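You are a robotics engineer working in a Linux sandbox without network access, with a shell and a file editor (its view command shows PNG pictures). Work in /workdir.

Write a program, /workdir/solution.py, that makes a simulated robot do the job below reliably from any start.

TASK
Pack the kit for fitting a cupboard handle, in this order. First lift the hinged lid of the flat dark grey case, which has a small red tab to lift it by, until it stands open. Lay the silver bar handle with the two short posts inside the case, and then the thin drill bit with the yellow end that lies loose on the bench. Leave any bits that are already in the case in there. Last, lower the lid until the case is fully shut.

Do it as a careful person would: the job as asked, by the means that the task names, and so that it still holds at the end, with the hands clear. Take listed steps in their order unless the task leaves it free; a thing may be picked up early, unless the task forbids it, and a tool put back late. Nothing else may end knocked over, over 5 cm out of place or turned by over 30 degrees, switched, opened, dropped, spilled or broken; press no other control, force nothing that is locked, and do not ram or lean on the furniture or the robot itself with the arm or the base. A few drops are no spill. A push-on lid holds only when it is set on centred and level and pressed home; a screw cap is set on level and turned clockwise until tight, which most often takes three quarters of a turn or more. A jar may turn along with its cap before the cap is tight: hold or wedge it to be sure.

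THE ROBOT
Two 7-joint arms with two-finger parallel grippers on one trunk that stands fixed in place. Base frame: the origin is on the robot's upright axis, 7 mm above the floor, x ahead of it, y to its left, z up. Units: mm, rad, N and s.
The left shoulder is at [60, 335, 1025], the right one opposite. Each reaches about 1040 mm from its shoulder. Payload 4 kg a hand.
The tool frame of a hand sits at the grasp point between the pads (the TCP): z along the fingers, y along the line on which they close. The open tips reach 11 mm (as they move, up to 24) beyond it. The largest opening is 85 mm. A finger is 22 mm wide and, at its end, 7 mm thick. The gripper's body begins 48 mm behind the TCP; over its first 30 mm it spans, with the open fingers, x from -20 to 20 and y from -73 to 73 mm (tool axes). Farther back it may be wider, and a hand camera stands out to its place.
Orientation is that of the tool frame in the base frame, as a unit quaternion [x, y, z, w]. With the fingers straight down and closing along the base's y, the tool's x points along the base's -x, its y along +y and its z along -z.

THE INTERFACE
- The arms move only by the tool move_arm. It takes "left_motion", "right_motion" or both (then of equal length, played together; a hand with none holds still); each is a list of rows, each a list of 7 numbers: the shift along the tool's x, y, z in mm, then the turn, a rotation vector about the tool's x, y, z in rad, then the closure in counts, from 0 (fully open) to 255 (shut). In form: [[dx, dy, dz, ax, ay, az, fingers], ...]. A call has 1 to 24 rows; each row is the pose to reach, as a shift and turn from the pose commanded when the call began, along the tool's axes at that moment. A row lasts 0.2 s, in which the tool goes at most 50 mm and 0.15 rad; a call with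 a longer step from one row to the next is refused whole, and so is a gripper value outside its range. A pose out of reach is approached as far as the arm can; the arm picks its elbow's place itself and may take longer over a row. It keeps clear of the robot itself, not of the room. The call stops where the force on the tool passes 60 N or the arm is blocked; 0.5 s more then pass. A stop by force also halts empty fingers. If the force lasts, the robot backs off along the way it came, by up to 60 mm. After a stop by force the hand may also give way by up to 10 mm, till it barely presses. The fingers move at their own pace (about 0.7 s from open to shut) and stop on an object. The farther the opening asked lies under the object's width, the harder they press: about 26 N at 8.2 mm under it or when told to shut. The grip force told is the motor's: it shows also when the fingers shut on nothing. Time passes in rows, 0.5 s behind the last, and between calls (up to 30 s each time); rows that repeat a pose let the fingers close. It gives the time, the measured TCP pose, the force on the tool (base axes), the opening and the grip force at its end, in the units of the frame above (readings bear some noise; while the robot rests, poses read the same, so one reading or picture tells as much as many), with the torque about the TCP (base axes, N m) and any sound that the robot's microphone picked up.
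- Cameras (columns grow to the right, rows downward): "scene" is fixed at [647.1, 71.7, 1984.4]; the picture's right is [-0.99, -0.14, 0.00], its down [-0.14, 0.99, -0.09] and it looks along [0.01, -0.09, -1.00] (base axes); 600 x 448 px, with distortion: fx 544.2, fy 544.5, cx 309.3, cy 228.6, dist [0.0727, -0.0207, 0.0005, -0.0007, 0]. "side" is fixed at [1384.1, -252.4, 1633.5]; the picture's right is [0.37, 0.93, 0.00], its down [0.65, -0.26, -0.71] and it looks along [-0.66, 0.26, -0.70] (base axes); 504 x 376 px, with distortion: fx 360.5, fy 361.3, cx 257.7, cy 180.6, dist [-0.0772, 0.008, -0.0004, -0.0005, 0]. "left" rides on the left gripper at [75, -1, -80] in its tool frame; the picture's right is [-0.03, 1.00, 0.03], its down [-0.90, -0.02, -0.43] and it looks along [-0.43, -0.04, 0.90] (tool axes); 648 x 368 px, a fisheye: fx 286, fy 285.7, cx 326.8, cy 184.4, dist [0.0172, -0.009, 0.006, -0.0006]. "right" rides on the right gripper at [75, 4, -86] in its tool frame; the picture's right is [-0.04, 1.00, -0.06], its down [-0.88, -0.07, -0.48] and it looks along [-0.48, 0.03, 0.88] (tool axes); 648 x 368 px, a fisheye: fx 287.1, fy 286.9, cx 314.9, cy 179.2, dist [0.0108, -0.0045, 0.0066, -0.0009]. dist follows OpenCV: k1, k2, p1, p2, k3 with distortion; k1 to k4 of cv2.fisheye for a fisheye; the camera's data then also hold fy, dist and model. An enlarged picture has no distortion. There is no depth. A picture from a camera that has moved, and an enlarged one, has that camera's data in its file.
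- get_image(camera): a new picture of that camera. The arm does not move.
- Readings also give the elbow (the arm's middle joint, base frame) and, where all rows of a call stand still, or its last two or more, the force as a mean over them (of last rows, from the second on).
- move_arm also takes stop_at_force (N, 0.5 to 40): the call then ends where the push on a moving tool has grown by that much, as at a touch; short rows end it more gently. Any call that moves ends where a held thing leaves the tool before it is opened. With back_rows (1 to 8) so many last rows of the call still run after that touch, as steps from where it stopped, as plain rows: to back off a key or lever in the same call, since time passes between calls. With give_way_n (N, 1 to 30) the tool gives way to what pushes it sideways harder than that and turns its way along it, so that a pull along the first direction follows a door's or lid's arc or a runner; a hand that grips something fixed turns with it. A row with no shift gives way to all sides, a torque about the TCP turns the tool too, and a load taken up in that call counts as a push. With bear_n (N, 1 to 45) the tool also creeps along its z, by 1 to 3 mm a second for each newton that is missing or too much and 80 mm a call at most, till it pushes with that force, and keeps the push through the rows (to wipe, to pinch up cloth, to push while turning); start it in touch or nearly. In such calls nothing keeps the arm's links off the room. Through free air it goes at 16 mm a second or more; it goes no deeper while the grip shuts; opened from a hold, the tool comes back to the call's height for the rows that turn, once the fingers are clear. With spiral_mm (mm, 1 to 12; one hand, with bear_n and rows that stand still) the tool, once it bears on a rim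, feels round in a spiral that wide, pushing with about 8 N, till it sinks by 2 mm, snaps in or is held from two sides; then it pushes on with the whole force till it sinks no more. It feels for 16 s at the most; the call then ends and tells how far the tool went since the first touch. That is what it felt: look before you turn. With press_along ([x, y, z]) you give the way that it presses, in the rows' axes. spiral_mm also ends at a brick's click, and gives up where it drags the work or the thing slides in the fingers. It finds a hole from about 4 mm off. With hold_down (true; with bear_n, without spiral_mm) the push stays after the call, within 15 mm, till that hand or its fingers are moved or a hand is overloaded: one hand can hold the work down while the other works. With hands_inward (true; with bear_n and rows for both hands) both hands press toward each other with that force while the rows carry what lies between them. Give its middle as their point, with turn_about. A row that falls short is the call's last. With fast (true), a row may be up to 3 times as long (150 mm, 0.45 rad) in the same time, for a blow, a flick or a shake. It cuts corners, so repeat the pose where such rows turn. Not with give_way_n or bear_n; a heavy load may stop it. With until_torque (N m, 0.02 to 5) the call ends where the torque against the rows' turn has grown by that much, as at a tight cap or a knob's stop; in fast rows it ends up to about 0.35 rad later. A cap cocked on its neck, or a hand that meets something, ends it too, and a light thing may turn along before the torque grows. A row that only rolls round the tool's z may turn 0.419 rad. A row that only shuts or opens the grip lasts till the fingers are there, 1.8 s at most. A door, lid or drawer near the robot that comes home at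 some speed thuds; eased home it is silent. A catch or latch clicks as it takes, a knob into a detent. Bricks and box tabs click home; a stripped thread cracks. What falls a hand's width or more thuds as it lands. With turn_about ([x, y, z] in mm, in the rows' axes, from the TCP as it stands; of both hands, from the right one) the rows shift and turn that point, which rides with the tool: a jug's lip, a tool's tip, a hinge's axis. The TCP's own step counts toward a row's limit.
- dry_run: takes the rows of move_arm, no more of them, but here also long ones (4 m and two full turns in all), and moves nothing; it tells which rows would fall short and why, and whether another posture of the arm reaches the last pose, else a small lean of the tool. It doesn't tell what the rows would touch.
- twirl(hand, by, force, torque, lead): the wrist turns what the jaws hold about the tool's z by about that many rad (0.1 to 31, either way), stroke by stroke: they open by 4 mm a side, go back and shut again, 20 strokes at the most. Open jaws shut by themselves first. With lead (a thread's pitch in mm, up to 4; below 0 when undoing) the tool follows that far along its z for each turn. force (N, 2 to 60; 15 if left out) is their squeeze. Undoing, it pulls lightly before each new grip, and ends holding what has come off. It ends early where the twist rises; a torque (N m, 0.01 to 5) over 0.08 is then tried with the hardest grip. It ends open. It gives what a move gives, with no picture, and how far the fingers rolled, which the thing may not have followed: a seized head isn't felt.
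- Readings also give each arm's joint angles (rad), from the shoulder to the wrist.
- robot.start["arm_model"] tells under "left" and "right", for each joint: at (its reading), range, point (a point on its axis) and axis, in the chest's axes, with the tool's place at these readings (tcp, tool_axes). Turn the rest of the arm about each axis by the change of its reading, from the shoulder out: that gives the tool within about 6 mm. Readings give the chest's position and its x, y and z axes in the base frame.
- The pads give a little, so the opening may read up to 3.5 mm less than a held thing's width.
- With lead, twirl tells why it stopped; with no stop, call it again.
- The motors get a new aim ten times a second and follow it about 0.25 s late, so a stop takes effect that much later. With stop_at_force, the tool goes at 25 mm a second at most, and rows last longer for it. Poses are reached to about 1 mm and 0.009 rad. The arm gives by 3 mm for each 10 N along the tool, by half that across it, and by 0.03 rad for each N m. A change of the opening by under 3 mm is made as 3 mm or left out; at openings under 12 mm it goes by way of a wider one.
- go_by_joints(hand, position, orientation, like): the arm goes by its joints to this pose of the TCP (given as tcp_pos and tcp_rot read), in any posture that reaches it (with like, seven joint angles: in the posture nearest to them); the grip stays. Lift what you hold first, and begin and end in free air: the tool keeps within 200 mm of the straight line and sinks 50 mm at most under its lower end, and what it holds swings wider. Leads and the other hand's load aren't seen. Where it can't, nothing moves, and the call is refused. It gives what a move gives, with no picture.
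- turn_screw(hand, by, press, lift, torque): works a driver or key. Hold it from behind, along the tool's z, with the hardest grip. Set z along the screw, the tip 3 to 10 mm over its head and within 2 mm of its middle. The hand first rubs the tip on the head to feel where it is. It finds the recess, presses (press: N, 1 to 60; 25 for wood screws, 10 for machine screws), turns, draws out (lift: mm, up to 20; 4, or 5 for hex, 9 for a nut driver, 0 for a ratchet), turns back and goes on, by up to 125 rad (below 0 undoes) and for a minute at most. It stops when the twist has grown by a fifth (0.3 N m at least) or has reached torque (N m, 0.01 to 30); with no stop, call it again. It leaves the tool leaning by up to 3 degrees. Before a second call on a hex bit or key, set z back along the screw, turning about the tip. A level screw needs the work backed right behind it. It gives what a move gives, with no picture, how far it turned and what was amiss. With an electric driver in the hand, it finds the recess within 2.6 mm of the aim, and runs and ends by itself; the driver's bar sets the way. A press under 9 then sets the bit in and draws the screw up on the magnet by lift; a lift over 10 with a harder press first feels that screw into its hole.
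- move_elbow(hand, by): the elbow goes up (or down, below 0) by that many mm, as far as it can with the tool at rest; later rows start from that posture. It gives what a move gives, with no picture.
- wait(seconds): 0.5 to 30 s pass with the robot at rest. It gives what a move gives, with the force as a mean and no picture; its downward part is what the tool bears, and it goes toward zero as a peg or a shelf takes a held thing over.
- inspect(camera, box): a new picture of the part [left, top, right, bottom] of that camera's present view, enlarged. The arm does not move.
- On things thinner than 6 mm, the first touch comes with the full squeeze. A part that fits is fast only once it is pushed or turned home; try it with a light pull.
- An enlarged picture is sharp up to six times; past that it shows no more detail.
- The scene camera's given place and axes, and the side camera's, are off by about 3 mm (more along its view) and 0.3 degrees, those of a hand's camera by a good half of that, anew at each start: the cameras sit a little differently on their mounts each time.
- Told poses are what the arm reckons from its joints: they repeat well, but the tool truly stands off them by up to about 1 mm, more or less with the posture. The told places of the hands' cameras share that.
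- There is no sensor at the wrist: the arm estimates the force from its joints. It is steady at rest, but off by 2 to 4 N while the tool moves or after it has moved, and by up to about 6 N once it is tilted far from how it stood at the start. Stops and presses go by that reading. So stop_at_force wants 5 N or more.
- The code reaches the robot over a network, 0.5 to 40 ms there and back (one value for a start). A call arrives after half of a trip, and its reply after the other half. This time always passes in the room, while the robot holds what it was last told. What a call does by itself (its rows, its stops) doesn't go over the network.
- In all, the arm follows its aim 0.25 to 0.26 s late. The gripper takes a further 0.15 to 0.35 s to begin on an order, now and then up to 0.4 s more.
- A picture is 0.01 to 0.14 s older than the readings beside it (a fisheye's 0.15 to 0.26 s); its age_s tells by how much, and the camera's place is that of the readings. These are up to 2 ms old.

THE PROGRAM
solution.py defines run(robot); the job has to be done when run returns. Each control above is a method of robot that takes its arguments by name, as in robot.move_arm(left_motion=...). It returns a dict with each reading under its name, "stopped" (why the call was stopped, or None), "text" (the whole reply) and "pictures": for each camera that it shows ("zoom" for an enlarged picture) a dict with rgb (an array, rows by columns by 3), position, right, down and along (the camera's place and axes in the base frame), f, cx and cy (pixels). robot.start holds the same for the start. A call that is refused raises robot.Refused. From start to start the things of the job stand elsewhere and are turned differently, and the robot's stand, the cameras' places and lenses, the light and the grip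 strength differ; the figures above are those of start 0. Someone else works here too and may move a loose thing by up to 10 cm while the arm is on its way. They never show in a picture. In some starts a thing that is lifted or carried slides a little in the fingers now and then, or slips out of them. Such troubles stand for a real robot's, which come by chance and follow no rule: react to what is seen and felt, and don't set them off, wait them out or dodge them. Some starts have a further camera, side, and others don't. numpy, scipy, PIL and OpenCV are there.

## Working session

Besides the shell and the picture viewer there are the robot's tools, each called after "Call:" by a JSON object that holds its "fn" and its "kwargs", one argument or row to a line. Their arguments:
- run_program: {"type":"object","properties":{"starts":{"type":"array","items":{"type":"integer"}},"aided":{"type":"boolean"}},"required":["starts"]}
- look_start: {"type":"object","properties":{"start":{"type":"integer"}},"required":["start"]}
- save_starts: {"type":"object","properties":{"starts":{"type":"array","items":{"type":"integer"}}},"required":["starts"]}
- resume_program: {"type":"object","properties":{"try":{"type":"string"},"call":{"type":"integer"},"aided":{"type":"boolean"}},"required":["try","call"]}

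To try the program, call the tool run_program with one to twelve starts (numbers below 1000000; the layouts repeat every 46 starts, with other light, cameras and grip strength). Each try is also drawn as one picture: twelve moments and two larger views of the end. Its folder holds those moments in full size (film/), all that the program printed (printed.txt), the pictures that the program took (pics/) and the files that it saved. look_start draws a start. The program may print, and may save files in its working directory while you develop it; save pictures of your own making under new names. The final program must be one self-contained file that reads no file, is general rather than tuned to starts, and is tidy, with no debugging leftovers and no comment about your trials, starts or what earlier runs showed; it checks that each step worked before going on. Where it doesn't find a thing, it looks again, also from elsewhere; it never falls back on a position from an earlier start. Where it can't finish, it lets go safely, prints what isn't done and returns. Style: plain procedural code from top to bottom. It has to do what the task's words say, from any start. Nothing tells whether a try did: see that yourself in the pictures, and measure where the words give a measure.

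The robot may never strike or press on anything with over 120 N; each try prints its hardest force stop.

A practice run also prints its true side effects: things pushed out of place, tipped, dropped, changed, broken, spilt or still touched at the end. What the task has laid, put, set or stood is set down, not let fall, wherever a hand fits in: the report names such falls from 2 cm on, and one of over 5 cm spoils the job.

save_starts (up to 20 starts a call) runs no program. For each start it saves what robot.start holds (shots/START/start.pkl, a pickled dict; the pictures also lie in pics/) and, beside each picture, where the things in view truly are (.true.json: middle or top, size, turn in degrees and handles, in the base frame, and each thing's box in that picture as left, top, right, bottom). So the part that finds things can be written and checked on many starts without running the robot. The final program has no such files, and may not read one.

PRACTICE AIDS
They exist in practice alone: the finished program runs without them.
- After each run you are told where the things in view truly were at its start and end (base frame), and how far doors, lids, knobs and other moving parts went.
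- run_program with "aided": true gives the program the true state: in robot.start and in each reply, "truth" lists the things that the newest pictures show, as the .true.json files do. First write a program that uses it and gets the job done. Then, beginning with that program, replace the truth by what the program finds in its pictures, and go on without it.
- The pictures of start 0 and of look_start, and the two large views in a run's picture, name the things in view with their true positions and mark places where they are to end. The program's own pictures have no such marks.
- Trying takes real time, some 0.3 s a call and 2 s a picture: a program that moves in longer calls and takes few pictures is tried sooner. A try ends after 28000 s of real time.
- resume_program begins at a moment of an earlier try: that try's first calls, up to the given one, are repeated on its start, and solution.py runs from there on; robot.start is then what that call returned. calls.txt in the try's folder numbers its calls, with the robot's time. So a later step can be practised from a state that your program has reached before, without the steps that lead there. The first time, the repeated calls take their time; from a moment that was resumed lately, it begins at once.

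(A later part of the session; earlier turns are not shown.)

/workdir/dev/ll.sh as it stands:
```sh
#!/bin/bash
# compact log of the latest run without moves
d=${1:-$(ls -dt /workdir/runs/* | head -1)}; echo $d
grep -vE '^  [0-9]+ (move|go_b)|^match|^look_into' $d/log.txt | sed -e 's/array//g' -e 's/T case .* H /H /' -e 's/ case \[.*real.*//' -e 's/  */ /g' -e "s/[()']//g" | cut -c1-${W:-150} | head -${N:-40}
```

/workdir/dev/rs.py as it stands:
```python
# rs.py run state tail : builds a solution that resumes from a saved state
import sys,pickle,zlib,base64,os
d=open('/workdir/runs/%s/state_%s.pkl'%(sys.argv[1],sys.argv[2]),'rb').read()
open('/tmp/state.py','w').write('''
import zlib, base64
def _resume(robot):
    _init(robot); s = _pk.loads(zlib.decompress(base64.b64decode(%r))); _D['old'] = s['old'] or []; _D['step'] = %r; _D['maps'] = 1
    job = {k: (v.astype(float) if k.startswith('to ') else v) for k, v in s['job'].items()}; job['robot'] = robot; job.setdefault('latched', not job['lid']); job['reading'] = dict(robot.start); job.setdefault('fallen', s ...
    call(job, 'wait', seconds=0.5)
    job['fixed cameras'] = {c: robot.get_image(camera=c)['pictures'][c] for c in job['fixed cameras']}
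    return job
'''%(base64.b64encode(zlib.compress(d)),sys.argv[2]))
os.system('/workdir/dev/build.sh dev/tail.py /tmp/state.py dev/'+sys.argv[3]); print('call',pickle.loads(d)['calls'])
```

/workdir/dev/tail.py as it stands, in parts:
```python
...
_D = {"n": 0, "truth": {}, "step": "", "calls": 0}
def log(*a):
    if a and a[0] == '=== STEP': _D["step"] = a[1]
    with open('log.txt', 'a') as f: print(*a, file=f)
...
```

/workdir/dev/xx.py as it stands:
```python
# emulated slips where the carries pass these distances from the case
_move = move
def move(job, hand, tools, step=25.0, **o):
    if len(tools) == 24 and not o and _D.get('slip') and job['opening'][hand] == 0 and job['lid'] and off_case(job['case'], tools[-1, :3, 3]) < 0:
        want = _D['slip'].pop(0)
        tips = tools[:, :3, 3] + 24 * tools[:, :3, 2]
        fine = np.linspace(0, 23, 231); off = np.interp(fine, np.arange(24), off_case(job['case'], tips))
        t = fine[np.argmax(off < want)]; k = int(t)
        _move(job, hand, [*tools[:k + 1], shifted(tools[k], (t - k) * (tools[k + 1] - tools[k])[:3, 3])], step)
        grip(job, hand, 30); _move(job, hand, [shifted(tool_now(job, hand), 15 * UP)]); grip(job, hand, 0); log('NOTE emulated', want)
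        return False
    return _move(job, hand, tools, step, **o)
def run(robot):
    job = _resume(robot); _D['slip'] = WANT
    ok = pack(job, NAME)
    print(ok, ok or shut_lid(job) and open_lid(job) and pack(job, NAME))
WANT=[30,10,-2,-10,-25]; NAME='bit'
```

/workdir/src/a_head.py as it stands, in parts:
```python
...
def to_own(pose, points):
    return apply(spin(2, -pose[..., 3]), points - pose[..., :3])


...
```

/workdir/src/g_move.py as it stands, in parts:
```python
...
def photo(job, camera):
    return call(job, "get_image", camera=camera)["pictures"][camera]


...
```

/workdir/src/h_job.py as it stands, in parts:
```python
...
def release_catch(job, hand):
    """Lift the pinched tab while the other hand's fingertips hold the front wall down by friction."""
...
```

```bash
cd /workdir; cat src/f_plan.py
```

```text
# ---------------------------------------------------------------- planning
# A grasp is a tool pose in the frame of the thing that it takes.

PINCH = np.array([CASE_FRONT + 7, 0.0, CASE_RIM])
LAST_PITCHES = np.radians([-23, -28, -34, -42])
CLUTTER_HEIGHT = 45.0
STANDOFF = 70.0
CARRY_HEIGHT = 52.0
LIKELY_SPOTS = {"handle": [(43, -10, 90)], "bit": [(0, 96, -90), (45, 90, 180)]}


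def case_gap(balls, case, lid_angle):
    """How far these balls keep from the case and its lid."""
    own = to_own(case[..., None, :], balls[..., :3])
    base = box_distance(own, [-CASE_FRONT, -CASE_END, -50], [CASE_FRONT, CASE_END, CASE_RIM])
    own = lid_point(own, -np.asarray(lid_angle)[..., None])
    lid = box_distance(own, [-CASE_FRONT, -CASE_END, CASE_RIM], [CASE_FRONT, CASE_END, CASE_TOP])
    tab = box_distance(own, [0, -TAB_WIDTH / 2, CASE_RIM], [CASE_FRONT + TAB_LENGTH, TAB_WIDTH / 2, CASE_TOP])
    return (np.min([base, lid, tab], 0) - balls[..., 3]).min(-1)


def arm_gap(job, hand, tools, opening):
    """How far an arm with these tool poses keeps from the case, its lid and the other arm at rest."""
    balls = arm_balls(hand, posture_for(hand, tools), opening)
    resting = arm_balls(OTHER[hand], rest_posture(job, OTHER[hand]), 85)
    return np.minimum(case_gap(balls, job["case"], job["lid"]), ball_gap(balls, resting) - 20)


def bench_gap(job, balls):
    """How far these balls keep from the bench and from what lies about on it."""
    height = balls[..., 2] - job["case"][2]
    tools = np.hypot(read_map(job["to clutter"], balls), np.maximum(height - CLUTTER_HEIGHT, 0))
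    kit = np.hypot(read_map(job["to kit"], balls), np.maximum(height - 16, 0))
    return (np.min([height, tools, kit], 0) - balls[..., 3]).min(-1)


def tab_grasp(pitch, skew, flip):
    """Pinching the shut tab by its sides; a pitch below 0 leans the hand over the lid."""
    level = spin(1, np.pi + pitch)
    outward, inward = -level[..., 0], level[..., 2]
    depth = np.where(pitch < 0, inward @ [TAB_LENGTH, 0, CASE_RIM - CASE_TOP] + 3, 0)
    root = [CASE_FRONT, 0, 0] + np.where(pitch < 0, CASE_TOP, CASE_RIM - 3)[..., None] * UP
    tips = root + (FINGER_HALF_WIDTH + 2) * outward + (depth + TAB_WIDTH / 2 * abs(np.sin(skew)))[..., None] * inward
    rotation = level @ spin(0, skew) @ spin(2, flip)
    grip_line = 10 + TAB_WIDTH / 2 * abs(np.sin(skew))[..., None]
    return tool_pose(rotation, tips - grip_line * inward - (tip_reach(TAB_WIDTH) - grip_line) * rotation[..., 2])


def swung(grasp, lid_angle, last_pitch):
    """The grasp on the tab at another angle of the lid.

    The tab pivots between the pads only until the lid is steep; after that their friction would drag the case along.
    """
    pivot = LID_OPEN + last_pitch - np.arctan2(-grasp[..., 0, 2], -grasp[..., 2, 2])
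    turn = spin(1, pivot * np.minimum(lid_angle / LID_STEEP, 1) - lid_angle)
    return tool_pose(turn @ grasp[..., :3, :3], lid_point(PINCH, lid_angle) + apply(turn, grasp[..., :3, 3] - PINCH))


def brace_grasp(bearing):
    """Shut fingertips against the front wall, under the tab."""
    rotation = spin(2, bearing) @ spin(1, np.radians(180 + 62))
    top_corner = apply(rotation, [FINGER_HALF_WIDTH, 0, tip_reach(0)])
    return tool_pose(rotation, [CASE_FRONT, 0, 26] - top_corner + 7 * abs(np.sin(bearing))[..., None] * [1, 0, 0])


def approach_ease(job, hand, tool):
    return np.minimum(ease(job, hand, tool), ease(job, hand, drawn_back(tool, STANDOFF)))


def way_ease(job, hand, tools):
    """The least ease along ways of tool poses; below 0 where a joint would have to pass through its end."""
    jumps = abs(np.diff(posture_for(hand, tools), axis=-2)).max((-1, -2), initial=0)
    return np.where(jumps < 1, ease(job, hand, tools).min(-1), -1)


def strain(room):
    """A cost that grows as the room to a limit shrinks, and is endless beyond it."""
    return np.where(room > 0, 4 * np.maximum(0.25 - room, 0), np.inf)


def lid_options(job, hand, cases):
    """For each pose of the case: the ways to pinch the tab and to brace the wall, and what each costs."""
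    angles = np.radians(combinations([-5, -15, -25, -35, -45], [-15, 0, 15], [0, 180]))
    bearings = np.radians(np.arange(-30, 31, 10))
    pinches, braces = tab_grasp(*angles.T), brace_grasp(bearings)
    pinch_cost = strain(approach_ease(job, hand, tool_at(cases[:, None], pinches)))
    lift = spare_lift(hand, tool_at(cases[:, None], pinches))
    pinch_cost += 8 * (angles[:, 0] + 0.4)**2 + 4 * abs(angles[:, 1]) + (job["catch force"] / np.maximum(lift, 1))**4
    pinch_cost[ease(job, hand, tool_at(cases[:, None], swung(pinches, LID_OPEN, LAST_PITCHES[0]))) < 0] = np.inf
    brace_cost = 2 * abs(bearings)
    for back in (0, 50):
        tool = tool_at(cases[:, None], shifted(braces, [back, 0, 0]))
        clear = bench_gap(job, hand_balls(tool, 0)) > 2
        brace_cost = brace_cost + strain(np.where(clear, ease(job, OTHER[hand], tool), -1)) / 2
    return pinches, pinch_cost, braces, brace_cost


def plan_lid(job, case):
    """Which hand lifts the tab and how, while the other holds the case down against its catch."""
    plans = []
    lid_angles = np.linspace(0, LID_OPEN, 11)
    for hand in HANDS:
        pinches, pinch_cost, braces, brace_cost = lid_options(job, hand, case[None])
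        if np.isinf(brace_cost).all():
            continue
        helper = arm_balls(OTHER[hand], posture_for(OTHER[hand], tool_at(case, braces)), 0)
        for i in np.flatnonzero(np.isfinite(pinch_cost[0])):
            apart = ball_gap(arm_balls(hand, posture_for(hand, tool_at(case, pinches[i])), TAB_WIDTH), helper)
            pair_cost = brace_cost[0] + strain((apart - 6) / 100)
            arcs = tool_at(case, swung(pinches[i], lid_angles, LAST_PITCHES[:, None]))
            room = np.minimum(way_ease(job, hand, arcs), ease(job, hand, drawn_back(arcs[:, -1], 45)))
            clear = case_gap(hand_balls(arcs, TAB_WIDTH), case, lid_angles).min(1) > 3
            arc_cost = strain(np.where(clear, room, -1)) + 10 * (LAST_PITCHES - LAST_PITCHES[-1])**2
            plans.append({"cost": pinch_cost[0, i] + pair_cost.min() + arc_cost.min(), "hand": hand, "pinch": pinches[i],
                          "brace": braces[pair_cost.argmin()], "last pitch": LAST_PITCHES[arc_cost.argmin()]})
    return cheapest(plans)


def cheapest(plans):
    return min((p for p in plans if p and np.isfinite(p["cost"])), key=lambda p: p["cost"], default=None)


def pick_options(job, hand, name):
    """The grasps with which this hand reaches a slim thing that lies along its own x, and what each costs."""
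    pose = job["kit"][name]
    pitch, skew, flip = np.radians(combinations(np.arange(-50, 51, 10), [-8, 0, 8], [0, 180])).T
    rotation = spin(0, skew) @ spin(1, np.pi + pitch) @ spin(2, flip)
    tips = np.column_stack([-7 * np.clip(2 * pitch, -1, 1), 0 * pitch,
                            FINGER_HALF_WIDTH * abs(np.sin(pitch)) + 14 * abs(np.sin(skew))])
    grasps = tool_pose(rotation, grip_point(job["case"], name, pose) + tips - tip_reach(0) * rotation[..., 2])
    tools = tool_at(pose, grasps)
    room = np.minimum(approach_ease(job, hand, tools), ease(job, hand, shifted(tools, CARRY_HEIGHT * UP)))
    balls = hand_balls(grasps, 40)
    cost = strain(np.where((balls[..., 2] - balls[..., 3]).min(1) > 12, room, -1)) + pitch**2 + 5 * abs(skew)
    return grasps[np.isfinite(cost)], cost[np.isfinite(cost)]


def packing_cost(job, cases):
    """For each pose of the case, how hard it is to bring the loose things into it."""
    total = np.zeros(len(cases))
    for name, pose in job["kit"].items():
        best = np.full(len(cases), np.inf)
        for hand in HANDS:
            grasps, cost = pick_options(job, hand, name)
            if not len(grasps):
                continue
            free = case_gap(hand_balls(tool_at(pose, grasps), 45), cases[:, None], LID_OPEN) > 15
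            for x, y, degrees in LIKELY_SPOTS[name]:
                inside = tool_at(np.array([x, y, CASE_FLOOR, np.radians(degrees)]), grasps)
                fits = case_gap(hand_balls(inside, 20), np.zeros(4), LID_OPEN) > -8
                room = ease(job, hand, shifted(tool_at(cases[:, None], inside), CARRY_HEIGHT * UP)) - 0.05
                best = np.minimum(best, (cost + strain(np.where(free & fits, room, -1))).min(1))
        behind_lid = to_own(cases, pose[:3])[:, 0] < -CASE_FRONT
        total += np.minimum(best, 8) + 2 * behind_lid
    return total


def standing_room(job, cases):
    """How far (mm) the case keeps from the things on the bench and from its edge, which only the ends may overhang."""
    spots = combinations(np.linspace(-CASE_FRONT, CASE_FRONT, 6), np.linspace(-CASE_END, CASE_END, 9), [0])
    spots = np.vstack([spots, combinations([CASE_FRONT + 25], [-35, 0, 35], [0])])
    to_things = read_map(np.minimum(job["to clutter"], job["to kit"]), to_base(cases[..., None, :], spots))
    to_edge = read_map(job["to edge"], to_base(cases[..., None, :], spots.clip(-CASE_FRONT - 15, CASE_FRONT + 15)))
    return np.minimum(to_things, to_edge).min(-1)


def ways_between(start, goal, reach):
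    """Ways of two straight legs, turning either way round, the shortest first; and their lengths."""
    detours = np.random.default_rng(0).uniform([-reach, -reach, 0, -0.5], [reach, reach, 0, 0.5], (50, 4))
    detours[0] = 0
    turn = wrap(goal[3] - start[3])
    ways = []
    for whole in (turn, turn - np.copysign(2 * np.pi, turn)):
        end = np.r_[goal[:3], start[3] + whole]
        middles = (start + end) / 2 + detours * [1, 1, 1, whole]
        ways.append(np.concatenate([np.linspace(start, middles, 12, False), np.linspace(middles, end, 13)]))
    ways = np.concatenate(ways, 1).swapaxes(0, 1)
    lengths = np.linalg.norm(np.diff(ways, axis=1) * [1, 1, 1, 150], axis=-1).sum(1)
    return ways[np.argsort(lengths)], np.sort(lengths)


def plan_slide(job, way):
    """One grasp on the tab that holds while the shut case slides through these poses."""
    pitch, skew, flip = np.radians(combinations(np.arange(-40, 21, 10), [-15, -8, 0, 8, 15], [0, 180])).T
    grasps = tab_grasp(pitch, skew, flip)
    tools = tool_at(way, grasps[:, None])
    clear = case_gap(hand_balls(grasps, 70), np.zeros(4), 0.0) > 0
    plans = []
    for hand in HANDS:
        room = np.minimum(way_ease(job, hand, tools), approach_ease(job, hand, tools[:, [0, -1]]).min(1))
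        cost = strain(np.where(clear, room, -1)) + 2 * (pitch + 0.15)**2 + 5 * abs(skew)
        plans.append({"cost": cost.min(), "hand": hand, "pinch": grasps[cost.argmin()], "way": way})
    return cheapest(plans)


def plan_way(job, start, goal):
    """A way for the case that touches nothing, with a grasp that lasts along it."""
    ways, lengths = ways_between(start, goal, 120)
    wanted = np.minimum(standing_room(job, np.array([start, goal])), 24)[:, None]
    from_ends = np.linalg.norm((ways[:, None] - ways[:, [0, -1], None]) * [1, 1, 1, 150], axis=-1)
    short = np.minimum((wanted + 0.1 * from_ends).min(1), 24) - standing_room(job, ways)
    costs = lengths / 200 + 0.15 * np.maximum(short.max(1), 0) + np.where(short.max(1) > 10, np.inf, 0)
    for i in np.argsort(costs)[:4]:
        plan = np.isfinite(costs[i]) and plan_slide(job, ways[i])
        if plan:
            return {**plan, "cost": plan["cost"] + costs[i]}
    return None


def work_places(job):
    """Poses of the case on the free bench at which both hands can work on it, the best first."""
    here = job["case"]
    cases = here + combinations(np.arange(-480, 481, 24), np.arange(-600, 601, 24), [0], np.radians(np.arange(-180, 180, 12)))
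    tabs = to_base(cases, PINCH)
    cases = cases[np.all([np.linalg.norm(tabs - SHOULDER[hand], axis=1) < 1000 for hand in HANDS], 0)]
    cases = cases[read_map(job["to edge"], cases) > CASE_FRONT]
    cases = np.vstack([here, cases[standing_room(job, cases) > 22]])
    costs = []
    for hand in HANDS:
        _, pinch_cost, _, brace_cost = lid_options(job, hand, cases)
        costs.append(pinch_cost.min(1) + brace_cost.min(1))
    cost = np.min(costs, 0)
    cases, cost = cases[np.isfinite(cost)], cost[np.isfinite(cost)]
    packing = packing_cost(job, cases)
    travel = np.linalg.norm((cases - here) * [1, 1, 1, 150], axis=1)
    bound = cost + packing + travel / 200 + (travel > 0)
    return [(cases[i], packing[i], bound[i]) for i in np.argsort(bound)]


def plan_work_place(job):
    """Where to work on the case, and how to slide it there unless it can stay."""
    best = None
    for case, packing, bound in work_places(job)[:150]:
        if best and best["cost"] < bound + 0.3:
            break
        lid = plan_lid(job, case)
        move = lid and ({"cost": -1} if (case == job["case"]).all() else plan_way(job, job["case"], case))
        if move:
            best = cheapest([best, {**move, "cost": move["cost"] + 1 + lid["cost"] + packing}])
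    return best


def plan_press(job, points):
    """Shut fingertips on each of these points in turn, leaning no more than the reach needs."""
    lean, flip = np.radians(combinations(np.arange(0, 51, 5), [0, 90, -90])).T
    plans = []
    for hand in HANDS:
        toward = SHOULDER[hand] - points[0]
        rotation = spin(2, np.arctan2(toward[1], toward[0])) @ spin(1, np.pi + lean) @ spin(2, flip)
        corner = np.column_stack([-FINGER_HALF_WIDTH * np.cos(flip), 7 * np.sin(flip), 0 * flip]) * (lean > 0)[:, None]
        tools = tool_pose(rotation, points[:, None] - apply(rotation, corner + [0, 0, tip_reach(0)]))
        room = np.minimum(approach_ease(job, hand, tools), ease(job, hand, shifted(tools, 40 * UP))).min(0)
        clear = arm_gap(job, hand, tools, 0).min(0) > (6 if job["lid"] else 0)
        cost = strain(np.where(clear, room, -1)) + lean + abs(flip)
        plans.append({"cost": cost.min(), "hand": hand, "tools": tools[:, cost.argmin()]})
    return cheapest(plans)


def plan_topple(job, pose):
    """Fingertips that draw the top of an upturned handle's post across its bar, away from the walls of the case."""
    top = POSTS[0][1][1] + 4
    strokes = [to_base(pose, np.linspace([x, y / 8, top], [x, y, top], 6)) for x, y in combinations([-63, 63], [-38, 38])]
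    room = [abs(off_case(job["case"], stroke) + 4) for stroke in strokes]
    plans = [(plan_press(job, stroke), gap) for stroke, gap in zip(strokes, room) if gap.min() > 12]
    return cheapest([{**plan, "cost": plan["cost"] + 20 / gap.min()} for plan, gap in plans if plan])


def plan_view(job, point, distance, along, hands=HANDS):
    """A tool pose from which the hand's camera looks down on a point, its wide side along this yaw."""
    lean, roll = np.radians(combinations(np.arange(0, 61, 10), np.arange(-150, 151, 30))).T
    plans = []
    for hand in hands:
        toward = SHOULDER[hand] - point
        rotation = spin(2, np.arctan2(toward[1], toward[0])) @ spin(1, np.pi + lean) @ spin(2, roll)
        tools = tool_pose(rotation, point - apply(rotation, [30, 0, distance]))
        sight = apply(rotation, unit(np.array([-45, 0, distance + 80])))
        clear = arm_gap(job, hand, tools, 85) > 25
        askew = abs(rotation[..., 1] @ [-np.sin(along), np.cos(along), 0])
        cost = strain(np.where(clear, ease(job, hand, tools), -1)) + 3 * np.arccos(-sight[:, 2]) + askew
        plans.append({"cost": cost.min() + (hand not in job["out"]), "hand": hand, "tool": tools[cost.argmin()]})
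    return cheapest(plans)


def spots_in_case(job, name):
    """Places for a thing in the case's frame, a few for each yaw, and how much it would meet the contents there."""
    body = footprint(name)
    fingers = combinations([-12, 0, 12], np.outer([-1, 1], THINGS[name]["width"] / 2 + np.array([3, 7, 11])).ravel(), [0])
    thin = ndimage.gaussian_filter(job["contents"], 1)
    thick = ndimage.gaussian_filter(ndimage.grey_opening(job["contents"], 7)**2, 2.5)
    spots, costs = [], []
    for yaw in np.radians(np.arange(0, 360, 15)):
        poses = combinations(np.arange(-3, 52, 3), np.arange(-100, 101, 4), [CASE_FLOOR], [yaw])
        cost = -0.004 * poses[:, 0]
        for part, thin_cost, thick_cost in ((body, 1, 10), (fingers, 2, 1)):
            points = to_base(poses[:, None], part)[..., :2]
            cells = np.moveaxis((points + CASE_INSIDE) / FINE_CELL, -1, 0)
            on_thin, on_thick = (ndimage.map_coordinates(layer, cells, order=1) for layer in (thin, thick))
            to_wall = (CASE_INSIDE - abs(points)).min((1, 2))
            cost += 5 * on_thin.mean(1) + thin_cost * on_thin.max(1) + thick_cost * on_thick.max(1)
            cost += strain((to_wall - 3.5) / 30)
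        for zone in (poses[:, 1] < -40, abs(poses[:, 1]) <= 40, poses[:, 1] > 40):
            for row in (poses[:, 0] < 43, poses[:, 0] > 43):
                best = np.where(zone & row, cost, np.inf)
                if np.isfinite(best.min()):
                    spots.append(poses[best.argmin()])
                    costs.append(best.min())
    good = np.array(costs) < min(costs) + 2.5
    return np.array(spots)[good], np.array(costs)[good]


def plan_carry(job, name, hand, grasp, goal, detour, rise):
    """A way that keeps over the free bench and clear of the lid, this much over the lowest one that clears the rim."""
    lifted = np.array([job["kit"][name], goal])
    lifted[:, 2] = job["case"][2] + CARRY_HEIGHT
    ways, lengths = ways_between(*lifted, detour)
    ways[:, 1:-1, 2] += rise
    tools = tool_at(ways, grasp)
    load = to_base(ways[:, :, None], footprint(name)[::3] + 8 * UP)
    load = np.concatenate([load, np.full(load.shape[:-1] + (1,), 8.0)], -1)
    arm = arm_balls(hand, posture_for(hand, tools), 20)
    gap = np.minimum(case_gap(arm, job["case"], job["lid"]), 2.5 * case_gap(load, job["case"], job["lid"]))
    room = np.where(gap.min(1) > 0, way_ease(job, hand, tools) + 0.05, -1)
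    hazard = np.maximum(110 - read_map(job["to edge"], ways), 0) + np.maximum(50 - read_map(job["to clutter"], ways), 0)
    cost = lengths / 500 + rise / 20 + strain(room) + (np.maximum(30 - gap, 0)**2 / 60 + hazard / 10).mean(1)
    return {"cost": cost.min(), "hand": hand, "grasp": grasp, "way": ways[cost.argmin()]}


def plan_transfer(job, name, aside=None):
    """Which hand takes a thing, how, and where it lays it: in the case, or else at this place on the bench."""
    pose, case = job["kit"][name], job["case"]
    spots, spot_cost = spots_in_case(job, name)
    goals = np.column_stack([to_base(case, spots[:, :3]), case[3] + spots[:, 3]])
    if aside is not None:
        goals, spot_cost = aside + np.outer([0, np.pi], [0, 0, 0, 1]), np.array([0, 2])
    options = []
    for hand in HANDS:
        for grasp, grasp_cost in zip(*pick_options(job, hand, name)):
            tool = tool_at(pose, grasp)
            if arm_gap(job, hand, np.array([tool, drawn_back(tool, STANDOFF)]), 35).min() < -6:
                continue
            tools = tool_at(goals, grasp)
            gap = arm_gap(job, hand, tools, 20)
            room = np.minimum(approach_ease(job, hand, tools), ease(job, hand, shifted(tools, CARRY_HEIGHT * UP)))
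            costs = grasp_cost + spot_cost + strain(room) + strain((gap + 8) / 60)
            options += [(costs[i], hand, grasp, i) for i in np.flatnonzero(np.isfinite(costs))]
    best = None
    for detour, rise in ((200, 0), (400, 0), (200, 190)):
        for cost, hand, grasp, i in sorted(options, key=lambda option: option[0])[:60]:
            if best and best["cost"] < cost + detour / 130 + rise / 20:
                break
            plan = plan_carry(job, name, hand, grasp, goals[i], detour, rise)
            best = cheapest([best, {**plan, "cost": cost + plan["cost"]}])
    return best


def plan_draw(job, name):
    """Where fingertips can draw a far thing over free bench, so that a hand can then take it."""
    pose = job["case"] if name == "case" else job["kit"][name]
    length, heading = combinations(np.arange(40, 301, 20), np.radians(np.arange(0, 360, 15))).T
    goals = pose + np.column_stack([np.cos(heading), np.sin(heading), 0 * length, 0 * length]) * length[:, None]
    ways = np.linspace(pose, goals, 12, axis=1)
    if name == "case":
        room = standing_room(job, ways)
    else:
        points = to_base(ways[:, :, None], footprint(name))
        room = np.min([read_map(job["to clutter"], points), read_map(job["to edge"], points),
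                       read_map(kit_distance(job, but=name), points), off_case(job["case"], points) - 20], 0).min(-1)
    plans = []
    for i in np.flatnonzero((room.min(1) >= min(room[0, 0] - 5, 15)) & (room[:, -1] > 25)):
        if name == "case":
            later = plan_slide(job, goals[i:i + 1])
            later = later["cost"] if later else np.inf
            spot = 30 * unit(goals[i, :3] - pose[:3]) + CASE_TOP * UP
        else:
            later = packing_cost({**job, "kit": {name: goals[i]}}, job["case"][None])[0]
            spot = 3 * unit((pose[:3] - goals[i, :3])) + THINGS[name]["width"] * UP
        press = later < 8 and plan_press(job, ways[i, :, :3] + spot)
        if press:
            plans.append({**press, "cost": press["cost"] + 2 * later + length[i] / 150, "goal": goals[i]})
    return cheapest(plans)
```

```bash
cd /workdir; cat dev/tail.py dev/mk.sh dev/build.sh; grep -n "lift " runs/050_start86/log.txt | cut -c1-170 | head -30
```

```text
# ---- development instrumentation
import pickle as _pk, time as _time
np.set_printoptions(precision=1, suppress=True, linewidth=220)
_D = {"n": 0, "truth": {}, "step": "", "calls": 0}
def log(*a):
    if a and a[0] == '=== STEP': _D["step"] = a[1]
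    with open('log.txt', 'a') as f: print(*a, file=f)
def _tcase():
    T = _D["truth"]; C = T.get('bit case'); L = T.get('bit case lid')
    if not C or not L: return None
    c = np.array(C['top']) if 'top' in C else np.array(C['centre']) - [0, 0, 14]; f = c - np.array(L['pivot']); y0 = np.arctan2(f[1], f[0]); y = np.radians(C['yaw'] + 90)
    if abs(wrap(y - y0)) > 1.5: y = wrap(y + np.pi)
    return np.array([c[0], c[1], c[2] - 4, y])
def _tthing(name, things=None):
    things = things or _D["all"]
    if name == 'handle':
        t = [t for t in things if t['name'] == 'bar handle']
        if not t: return None
        t = t[0]; p = np.array([*t['centre'][:2], t['foot_top_z'][0], np.radians(t['yaw'])]); p[:3] = to_base(p, [0, -(t['size'][1] - t['size'][2]) / 2, 0]); return p
    t = [t for t in things if t['name'] == 'drill bit']
    if not t: return None
    c = _tcase()
    t = [t for t in t if all(np.linalg.norm(to_own(c, np.array(t['centre']))[:2] - o) > 6 for o in _D.get('old', []))]
    if not t: return None
    if _D['step'] == 'open': _D['old'] = _D.get('old', []) + [to_own(c, np.array(u['centre']))[:2] for u in t if off_case(c, np.array(u['centre'])) < 0]
    t = max(t, key=lambda t: off_case(c, np.array(t['centre']))); p = np.array([*t['centre'][:2], t['foot_top_z'][0], np.radians(t['yaw'])]); p[:3] = to_base(p, [-43, 0, 0]); return p
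def _take(reply):
    if reply.get('truth') and reply.get('pictures'):
        _D["all"] = reply['truth']; _D["truth"].update({t['name']: t for t in reply['truth']})
_call = call
def call(job, control, **a):
    if not _D["calls"]: _D["t0"] = _time.time()
    _D["calls"] += 1
    hs = [a['hand']] if 'hand' in a else [h for h in HANDS if h + '_motion' in a]
    try: r = _call(job, control, **a)
    except job["robot"].Refused as e:
        log('  REFUSED', control, hs, e); raise
    _take(r)
    notes = [l for l in r['text'].split('\n') if l and not l.startswith(('left_', 'right_', 'chest', 'time', 'left joints', 'right joints'))]
    if r.get('pictures'):
        _D["n"] += 1
        for c, p in r['pictures'].items():
            _pk.dump({'picture': p, 'truth': r.get('truth'), 'step': _D["step"], 'camera': c, 'case': job.get('case'), 'kit': dict(job['kit']), 'lid': job['lid'], 'opening': dict(job['opening'])}, open('view%02d.pkl' % _D["n"], 'wb'))
        T = _D["truth"]; dg = lambda p: None if p is None else (p * [1, 1, 1, 57.3])
        log('  PIC', _D["n"], a['camera'], 'T case', dg(_tcase()), 'lid', T.get('bit case lid', {}).get('now'), 'H', dg(_tthing('handle')), T.get('bar handle', {}).get('foot_top_z'), 'B', dg(_tthing('bit')))
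        if 'to clutter' in job and _D["step"] != 'survey' and not _D.get('maps'):
            _D['maps'] = 1; _pk.dump({k: (job[k].astype(np.float16) if k.startswith('to') else job[k]) for k in ('to clutter', 'to edge', 'sector', 'rest')}, open('maps.pkl', 'wb'))
    for h in hs:
        extra = {k: v for k, v in a.items() if k in ('stop_at_force', 'bear_n')}
        q = posture_now(job, h)
        if control == 'go_by_joints': extra = {'dq': round(float(abs(reading(job, h, 'joint angles') - a['like']).max()), 2)}
        log('  %d %s %s n%d t%.0f' % (_D["calls"], control[:4], h[0], len(a.get(h + '_motion', [])), r['time_s']), reading(job, h, 'tcp_pos'), 'F', reading(job, h, 'force'), 'w', r[h + '_opening'], r[h + '_finger_force'], 'q', q, extra or '', notes or '')
    return r
def _wrapf(name):
    f = globals()[name]
    def g(job, *a, **k):
        t = _time.time(); r = f(job, *a, **k)
        if name.startswith('plan'):
            log(name, [x for x in a if isinstance(x, str)], r and {k: (round(float(v), 2) if np.ndim(v) == 0 and not isinstance(v, str) else v if isinstance(v, str) else (v[-1] * [1, 1, 1, 57.3] if k == 'way' else v * [1, 1, 1, 57.3] if k in ('goal', 'spot') else np.round(np.reshape(v, (-1, 4, 4))[0, :3, 2], 2).tolist())) for k, v in r.items()}, '%.1fs' % (_time.time() - t))
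        else: log(name, [x for x in a if isinstance(x, str)], '->', r if not isinstance(r, dict) else '', 'case', job['case'] * [1, 1, 1, 57.3] if job.get('case') is not None else None, 'real %.0f' % (_time.time() - _D.get('t0', t)))
        return r
    globals()[name] = g
for _n in ('plan_work_place', 'plan_transfer', 'plan_draw', 'check_case', 'feel_height', 'take_shut_tab', 'take_standing_tab', 'carry', 'press_lid', 'slide_case', 'release_catch', 'survey', 'draw_along', 'put_case_back', 'look_into_case', 'look_for_case'): _wrapf(_n)
def _step(name, label):
    f = globals()[name]
    def g(job, *a):
        if label != 'raise': log('=== STEP', label or a[0])
        _pk.dump({'calls': _D['calls'], 'old': _D.get('old'), 'job': {k: (v.astype(np.float16) if k.startswith('to ') else list(v) if k == 'fixed cameras' else v) for k, v in job.items() if k not in ('robot', 'reading')}}, open('state_%s.pkl' % (label or a[0]), 'wb'))
        if _D.get('stop') == (label or a[0]): raise StopIteration
        return f(job, *a)
    globals()[name] = g
for _n, _l in (('survey', 'survey'), ('feel_height', 'feel'), ('open_lid', 'open'), ('pack', ''), ('raise_lid', 'raise'), ('lower_lid', 'shut'), ('put_case_back', 'back')): _step(_n, _l)
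_run = run
def _init(robot):
    _D.clear(); _D.update({"n": 0, "truth": {}, "step": "", "calls": 0, "all": []}); _take(robot.start)
def run(robot):
    _init(robot); _run(robot)
#!/bin/bash
# mk.sh run state tail "python lines"
cd /workdir/dev; (cat $3; echo -e "$4") > xx.py; python3 rs.py $1 $2 xx.py
#!/bin/bash
cd /workdir; cat src/[a-y]_*.py "$@" > solution.py; python3 -c "import ast;ast.parse(open('solution.py').read())"; wc -l solution.py
64:lift 0.0 push 0.0 [0. 0. 0.] [0. 0. 0.] [0. 0. 0.]
67:lift 0.0 push 3.2 [ 1.3 -2.  -0.4] [ 0.   3.2 -0.7] [ 0.  -3.6 -1.1]
70:lift 0.6 push 7.6 [ 2.1 -1.5 -0.3] [ 1.   3.8 -0.5] [ 1.5 -7.8 -0.5]
73:lift 2.8 push 14.8 [ 3.1 -2.5  0.1] [ 1.9  2.9 -0.2] [  4.1 -14.5   0.3]
76:lift 5.2 push 18.0 [ 2.6 -2.   1.5] [1.5 3.4 1.2] [  6.3 -17.    1. ]
79:lift 3.5 push 18.9 [ 1.6 -2.   2.9] [0.4 3.6 2.7] [  7.2 -17.5   0.7]
82:lift 7.9 push 17.6 [ 1.  -1.5  3.9] [-0.1  4.1  3.7] [  6.7 -16.3   4.7]
85:lift 9.4 push 18.9 [ 0.2 -0.9  5.3] [-1.   4.7  5. ] [  6.8 -17.7   7.4]
88:lift 12.1 push 19.8 [-0.2 -0.7  6. ] [-1.3  5.3  5.7] [  7.8 -18.3   9. ]
91:lift 17.7 push 19.3 [-0.3 -1.2  7. ] [-1.6  4.6  6.5] [  7.7 -17.7  15.4]
94:lift 23.1 push 20.8 [-0.2 -0.9  7.3] [-1.5  5.   6.7] [  6.1 -20.3  18.5]
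97:lift 23.7 push 23.5 [-3.8  0.8  6.9] [-4.   6.6  2.6] [  6.  -23.3  21.7]
100:lift 25.9 push 24.3 [-4.8  1.4  7.8] [-5.3  7.3  3.2] [  4.1 -25.2  23.8]
103:lift -5.4 push 20.8 [  9.3 -20.2  28.2] [-3.3  5.8 -6. ] [  4.3 -21.2  18.8]
```

```bash
cd /workdir; sed -n 50,118p runs/050_start86/log.txt | cut -c1-200; cat dev/rs.py; ls dev/x*.py; cat dev/x1.py | head -40
```

```text
  33 move l n1 t78 [445.6 589.4 965.7] F [ 0.  -1.2  1.6] w 85.3 0.1 q [ 0.8  0.5  0.   1.5 -0.4  1.3 -1. ]  
  PIC 13 left T case [417. 643. 851. -62.] lid -0.0 H [581.1 485.8 851.  -85. ] [851.0, 864.0] B [305.6 461.1 851.  -57. ]
match [0.6 0.9]
check_case ['left'] -> True case [417.4 643.3 851.1 -62.8] real 162
  35 move l n1 t80 [445.6 589.3 965.6] F [ 0.  -1.2  1.6] w 62.3 0.0 q [ 0.8  0.5  0.   1.5 -0.4  1.3 -1. ]  
  36 move l n2 t80 [455.5 568.4 928.6] F [0.2 1.2 1.8] w 62.3 0.1 q [ 0.8  0.6  0.   1.6 -0.5  1.2 -1. ]  
  37 move l n12 t83 [458.1 565.4 902.2] F [ 1.1 -1.   1.9] w 62.3 0.0 q [ 0.8  0.6  0.   1.6 -0.5  1.1 -1. ] {'stop_at_force': 12} 
  38 move l n1 t85 [458.1 565.1 902.6] F [ 0.9 -0.2  2.2] w 49.9 32.5 q [ 0.8  0.6  0.   1.6 -0.5  1.1 -1. ]  
take_shut_tab ['left'] -> True case [416.5 645.1 851.1 -62.8] real 177
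  39 move l n1 t86 [457.7 565.1 905.8] F [ 0.4  0.1 -4.3] w 49.9 32.6 q [ 0.8  0.6  0.   1.6 -0.5  1.1 -1. ]  
  40 go_b r n0 t91 [476.9 499.9 918.3] F [3.3 1.3 1.1] w 85.3 0.1 q [ 0.9  1.2 -0.   0.7  1.2  0.6 -1.5] {'dq': 0.03} 
  41 move r n1 t93 [476.4 500.2 918.7] F [ 1.7  0.7 -0.6] w 0.0 20.2 q [ 0.9  1.2 -0.   0.7  1.2  0.6 -1.5]  
  42 move r n3 t94 [476.6 500.  878.9] F [ 2.   0.4 -0.3] w 0.0 20.3 q [ 0.9  1.3  0.   0.7  1.3  0.5 -1.6]  
  43 move r n10 t97 [454.8 540.1 878.2] F [4.8 0.8 0.3] w 0.0 20.2 q [ 1.   1.3 -0.1  0.6  1.2  0.5 -1.3] {'stop_at_force': 12} 
lift 0.0 push 0.0 [0. 0. 0.] [0. 0. 0.] [0. 0. 0.]
  44 move l n1 t98 [459.5 562.9 906.2] F [-0.1  4.3 -1.8] w 49.9 32.6 q [ 0.8  0.6  0.   1.6 -0.5  1.1 -1. ]  
  44 move r n1 t98 [454.8 543.3 877.5] F [ 4.8 -2.8 -0.8] w 0.0 20.2 q [ 1.   1.3 -0.1  0.5  1.2  0.5 -1.3]  
lift 0.0 push 3.2 [ 1.3 -2.  -0.4] [ 0.   3.2 -0.7] [ 0.  -3.6 -1.1]
  45 move l n1 t98 [460.3 563.4 906.3] F [-4.5  8.3 -2.4] w 49.9 32.5 q [ 0.8  0.6  0.   1.6 -0.5  1.1 -1. ]  
  45 move r n1 t98 [455.8 543.9 877.7] F [ 6.3 -7.  -0.2] w 0.0 19.8 q [ 1.   1.4 -0.1  0.5  1.2  0.5 -1.3]  
lift 0.6 push 7.6 [ 2.1 -1.5 -0.3] [ 1.   3.8 -0.5] [ 1.5 -7.8 -0.5]
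  46 move l n1 t99 [461.3 562.4 906.7] F [-2.8 14.  -4.6] w 49.9 32.6 q [ 0.8  0.6  0.   1.6 -0.5  1.1 -1. ]  
  46 move r n1 t99 [456.7 543.  878. ] F [  8.9 -13.7   0.6] w 0.0 19.8 q [ 1.   1.4 -0.1  0.5  1.2  0.5 -1.3]  
lift 2.8 push 14.8 [ 3.1 -2.5  0.1] [ 1.9  2.9 -0.2] [  4.1 -14.5   0.3]
  47 move l n1 t100 [460.8 562.9 908.1] F [-4.4 15.8 -7. ] w 49.9 33.0 q [ 0.8  0.6  0.   1.6 -0.5  1.1 -1. ]  
  47 move r n1 t100 [456.3 543.5 879.4] F [ 11.1 -16.2   1.3] w 0.0 19.3 q [ 1.   1.3 -0.1  0.5  1.2  0.5 -1.3]  
lift 5.2 push 18.0 [ 2.6 -2.   1.5] [1.5 3.4 1.2] [  6.3 -17.    1. ]
  48 move l n1 t101 [459.8 562.9 909.5] F [-6.6 16.  -5.3] w 49.9 33.0 q [ 0.8  0.6  0.   1.6 -0.5  1.1 -1. ]  
  48 move r n1 t101 [455.2 543.7 880.9] F [ 12.  -16.7   1. ] w 0.0 19.3 q [ 1.   1.3 -0.1  0.5  1.2  0.5 -1.3]  
lift 3.5 push 18.9 [ 1.6 -2.   2.9] [0.4 3.6 2.7] [  7.2 -17.5   0.7]
  49 move l n1 t101 [459.2 563.4 910.5] F [-7.7 14.5 -9.7] w 49.9 32.4 q [ 0.8  0.6  0.   1.6 -0.5  1.1 -1. ]  
  49 move r n1 t101 [454.7 544.2 881.9] F [ 11.5 -15.5   5. ] w 0.0 19.6 q [ 1.   1.3 -0.1  0.5  1.2  0.5 -1.3]  
lift 7.9 push 17.6 [ 1.  -1.5  3.9] [-0.1  4.1  3.7] [  6.7 -16.3   4.7]
  50 move l n1 t102 [458.4 564.  911.9] F [ -6.2  17.  -11.2] w 49.9 32.5 q [ 0.8  0.6  0.   1.6 -0.5  1.1 -1. ]  
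  50 move r n1 t102 [453.8 544.8 883.2] F [ 11.6 -16.9   7.7] w 0.0 19.3 q [ 1.   1.3 -0.1  0.5  1.2  0.5 -1.3]  
lift 9.4 push 18.9 [ 0.2 -0.9  5.3] [-1.   4.7  5. ] [  6.8 -17.7   7.4]
  51 move l n1 t103 [458.  564.2 912.6] F [ -5.8  18.  -13.9] w 49.9 33.1 q [ 0.8  0.6  0.   1.6 -0.5  1.1 -1. ]  
  51 move r n1 t103 [453.5 545.4 883.9] F [ 12.6 -17.5   9.3] w 0.0 20.0 q [ 1.   1.3 -0.1  0.5  1.2  0.5 -1.3]  
lift 12.1 push 19.8 [-0.2 -0.7  6. ] [-1.3  5.3  5.7] [  7.8 -18.3   9. ]
  52 move l n1 t104 [457.9 563.7 913.6] F [ -8.5  17.1 -19.5] w 49.9 32.3 q [ 0.8  0.6  0.   1.6 -0.4  1.1 -1. ]  
  52 move r n1 t104 [453.2 544.7 884.7] F [ 12.5 -16.9  15.7] w 0.0 19.6 q [ 1.   1.3 -0.   0.6  1.2  0.5 -1.4]  
lift 17.7 push 19.3 [-0.3 -1.2  7. ] [-1.6  4.6  6.5] [  7.7 -17.7  15.4]
  53 move l n1 t104 [458.  564.  913.9] F [ -8.9  21.4 -24.9] w 49.9 32.3 q [ 0.8  0.6  0.   1.6 -0.4  1.1 -1. ]  
  53 move r n1 t104 [453.3 545.1 884.9] F [ 10.9 -19.5  18.8] w 0.0 19.8 q [ 1.   1.3 -0.   0.6  1.2  0.5 -1.4]  
lift 23.1 push 20.8 [-0.2 -0.9  7.3] [-1.5  5.   6.7] [  6.1 -20.3  18.5]
  54 move l n1 t105 [454.4 565.7 913.5] F [ -6.1  24.5 -25.5] w 49.9 32.3 q [ 0.8  0.6  0.   1.6 -0.4  1.1 -1. ]  
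  54 move r n1 t105 [450.8 546.7 880.8] F [ 10.8 -22.5  22. ] w 0.0 19.2 q [ 1.   1.3 -0.   0.6  1.2  0.5 -1.4]  
lift 23.7 push 23.5 [-3.8  0.8  6.9] [-4.   6.6  2.6] [  6.  -23.3  21.7]
  55 move l n1 t106 [453.4 566.3 914.4] F [ -3.8  27.2 -27.7] w 49.9 32.8 q [ 0.8  0.6  0.   1.6 -0.4  1.1 -1. ]  
  55 move r n1 t106 [449.5 547.4 881.4] F [  8.9 -24.4  24.1] w 0.0 20.1 q [ 1.   1.3 -0.   0.6  1.2  0.5 -1.4]  
lift 25.9 push 24.3 [-4.8  1.4  7.8] [-5.3  7.3  3.2] [  4.1 -25.2  23.8]
  56 move l n1 t107 [467.5 544.7 934.8] F [-9.1  8.6  3.6] w 49.9 32.6 q [ 0.7  0.5  0.   1.6 -0.5  1.2 -1.1]  
  56 move r n1 t107 [451.5 545.9 872.2] F [  9.1 -20.4  19.1] w 0.0 19.5 q [ 1.   1.3 -0.   0.6  1.2  0.5 -1.4]  
lift -5.4 push 20.8 [  9.3 -20.2  28.2] [-3.3  5.8 -6. ] [  4.3 -21.2  18.8]
  57 move l n6 t108 [459.2 565.7 926.8] F [ 1.7 -2.5  2.2] w 49.9 32.7 q [ 0.8  0.6  0.   1.6 -0.5  1.2 -1. ]  
  57 move r n6 t108 [455.9 540.3 878. ] F [2.6 2.7 0.1] w 0.0 20.3 q [ 1.   1.3 -0.1  0.5  1.2  0.5 -1.3]  
release_catch ['left'] -> True case [416.5 645.1 851.1 -62.8] real 258
  58 move r n8 t110 [475.1 499.6 919.2] F [ 3.7  1.5 -2. ] w 0.0 19.8 q [ 1.   1.2 -0.   0.7  1.2  0.6 -1.5]  
  59 go_b r n0 t116 [ 216.2 -145.9 1166.5] F [0.4 1.3 2. ] w 0.0 19.4 q [ 0.9 -0.2 -0.   1.7 -0.   1.6 -0. ] {'dq': 0.02} 
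  60 move l n1 t117 [458.4 565.9 925.6] F [ 0.1 -0.6  0.1] w 49.9 20.3 q [ 0.8  0.6  0.   1.6 -0.5  1.2 -1. ]  
  61 move l n24 t122 [ 439.9  599.6 1031.5] F [ 0.4 -2.5 -0.8] w 49.9 18.7 q [ 0.7  0.4  0.1  1.4 -0.3  1.4 -1.2]  
  62 move l n24 t127 [ 388.8  697.4 1083. ] F [ 0.3 -0.2  0.8] w 49.9 19.3 q [ 0.9  0.5  0.1  1.1 -0.2  1.7 -1. ]  
  63 move l n7 t129 [ 370.9  733.2 1083.4] F [ 0.6 -1.7 -0.1] w 49.9 18.5 q [ 1.1  0.7  0.1  0.9 -0.4  1.9 -0.9]  
  64 move l n1 t130 [ 370.9  733.2 1083.9] F [ 0.9 -1.   1. ] w 67.9 0.1 q [ 1.1  0.7  0.1  0.9 -0.4  1.8 -0.9]  
  65 move l n4 t132 [ 362.8  748.9 1124.8] F [0.2 0.  0.7] w 67.9 0.1 q [ 1.1  0.7  0.1  0.7 -0.4  2.  -1. ]  
  PIC 14 left T case [416. 645. 851. -63.] lid 99.9 H [581.1 485.8 851.  -85. ] [851.0, 864.0] B [305.6 461.1 851.  -57. ]
lid seen 100 0.963711
  67 go_b l n0 t133 [ 351.1  730.  1201.2] F [-0.1  1.   1.1] w 67.9 0.0 q [ 1.1  0.6  0.1  0.7 -0.4  2.  -1. ] {'dq': 0.0} 
  68 go_b l n0 t136 [ 436.7  622.3 1021.3] F [ 0.2 -0.1  1.5] w 67.9 0.2 q [ 0.7  0.4  0.   1.4 -0.   1.3 -1.6] {'dq': 0.01} 
# rs.py run state tail : builds a solution that resumes from a saved state
import sys,pickle,zlib,base64,os
d=open('/workdir/runs/%s/state_%s.pkl'%(sys.argv[1],sys.argv[2]),'rb').read()
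open('/tmp/state.py','w').write('''
import zlib, base64
def _resume(robot):
    _init(robot); s = _pk.loads(zlib.decompress(base64.b64decode(%r))); _D['old'] = s['old'] or []; _D['step'] = %r; _D['maps'] = 1
    job = {k: (v.astype(float) if k.startswith('to ') else v) for k, v in s['job'].items()}; job['robot'] = robot; job.setdefault('latched', not job['lid']); job['reading'] = dict(robot.start); job.setdefault('fallen', set())
    call(job, 'wait', seconds=0.5)
    job['fixed cameras'] = {c: robot.get_image(camera=c)['pictures'][c] for c in job['fixed cameras']}
    return job
'''%(base64.b64encode(zlib.compress(d)),sys.argv[2]))
os.system('/workdir/dev/build.sh dev/tail.py /tmp/state.py dev/'+sys.argv[3]); print('call',pickle.loads(d)['calls'])
dev/x1.py
dev/x2.py
dev/x3.py
dev/x4.py
dev/x5.py
dev/x6.py
dev/xx.py
def _sw(job, extra, steep):
    global LID_STEEP
    LID_STEEP = np.radians(steep)
    hand = job["lifting"]["hand"]
    grip(job, hand, TAB_WIDTH - 5)
    for a, b in ((6, 40), (40, 70), (70, 85), (85, 100)):
        angles = np.radians(np.linspace(a, b, int((b - a) / 1.7) + 2)[1:])
        tools = lid_arc(job, angles)
        out = apply(spin(2, job["case"][3]) @ spin(1, -angles), [1, 0, 0])
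        move(job, hand, shifted(tools, extra * np.minimum(angles / 0.5, 1)[:, None] * out))
        photo(job, hand)
    let_go(job, hand, 45); photo(job, hand)
def run(robot):
    job = _resume(robot); photo(job, job["lifting"]["hand"]); log('C', job['case'] * [1, 1, 1, 57.3])
    _sw(job, EXTRA, STEEP)
```

```bash
cd /workdir; cat > dev/x7.py <<'E'
def _show(job, cam="scene"):
    photo(job, cam)
    for t in _D["all"]:
        if t['name'] in ('bit case', 'drill bit', 'bit case lid'):
            log('   T', t['name'], {k: t[k] for k in ('centre', 'top', 'pivot', 'foot_top_z', 'now', 'yaw') if k in t}, to_own(job['case'], np.array(t['centre'])) if 'centre' in t else '')
def run(robot):
    job = _resume(robot); job['case'] = np.array([416.5, 645.1, 851.1, np.radians(-62.8)]); job['opening'] = {'left': 0, 'right': 0}
    _show(job)
    if GO:
        global nudge
        _n = nudge
        def nudge(job, shifts, count=1):
            if count > 1: _show(job)
            return _n(job, shifts, count)
        release_catch(job, 'left'); _show(job)
E
dev/mk.sh 050_start86 open x7.py "GO=0"; cat dev/le.sh
```

```text
1701 solution.py
call 18
cd /workdir; d=$(ls -dt runs/* | head -1); N=200 W=120 dev/ll.sh | sed -e "${1:-s/ B \[.*//}" | grep -vE '^(plan_transfer .*cost|carry|laid 6|===|/work)' | awk '/PIC/{k=$0; sub(/ *PIC [0-9]+ [a-z]+/,"",k); if(k==p)next; p=k} {print}' | grep -vE "^see [a-z]+ \[(-|0\.[0-3]|\])" | cut -c1-100 | head -40; tail -3 $d/printed.txt
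```

Call:
{"fn": "resume_program", "kwargs": {
  "try": "050_start86",
  "call": 56,
  "aided": true
}}

```text
start 86: the program ran to its end; ended at 108 s after 4 calls; force stops 0; side effects: bit case was pushed out of place; bit was pushed out of place; bit was pushed out of place; bit case is still touched; bit case lid is still touched; picture: runs/051_start86/film.png
truly, at the start (base frame, mm): bit case lid middle [510.0, 839.0, 891.0], turned to -0.0 degrees (shut 0.0, open 100.0); bar handle middle [595.0, 487.0, 858.0], turned -85.0 degrees; bit case top [510.0, 838.0, 855.0], turned 160.0 degrees; drill bit middle [329.0, 425.0, 859.0], turned -57.0 degrees
truly, at the end (base frame, mm): bit case lid middle [425.0, 626.0, 937.0], turned to 13.1 degrees (shut 0.0, open 100.0); bar handle middle [595.0, 487.0, 858.0], turned -85.0 degrees; bit case top [415.0, 643.0, 886.0], turned 28.0 degrees; drill bit middle [329.0, 425.0, 859.0], turned -57.0 degrees; bit case middle [417.0, 639.0, 899.0], turned 28.0 degrees
truly, parts that move: bit case lid turns from 0 (shut) to 100 (open) degrees: -0 at the start, -0 to 13.1 on the way, 13.1 at the end
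```

```bash
cd /workdir; cut -c1-260 runs/051_start86/log.txt
```

```text
  PIC 1 scene T case [417. 639. 881. -62.] lid 13.1 H [581.1 485.8 851.  -85. ] [851.0, 864.0] B [305.6 461.1 851.  -57. ]
   T bit case lid {'centre': [425.0, 626.0, 937.0], 'pivot': [387.0, 698.0, 953.0], 'now': 13.1} [20.9 -1.2 85.9]
   T bit case {'top': [415.0, 643.0, 886.0], 'yaw': 28.0} 
   T drill bit {'centre': [329.0, 425.0, 859.0], 'foot_top_z': [851.0, 867.0], 'yaw': -57.0} [ 155.8 -178.4    7.9]
   T bit case {'centre': [417.0, 639.0, 899.0], 'foot_top_z': [851.0, 946.0], 'yaw': 28.0} [ 5.7 -2.3 47.9]
```

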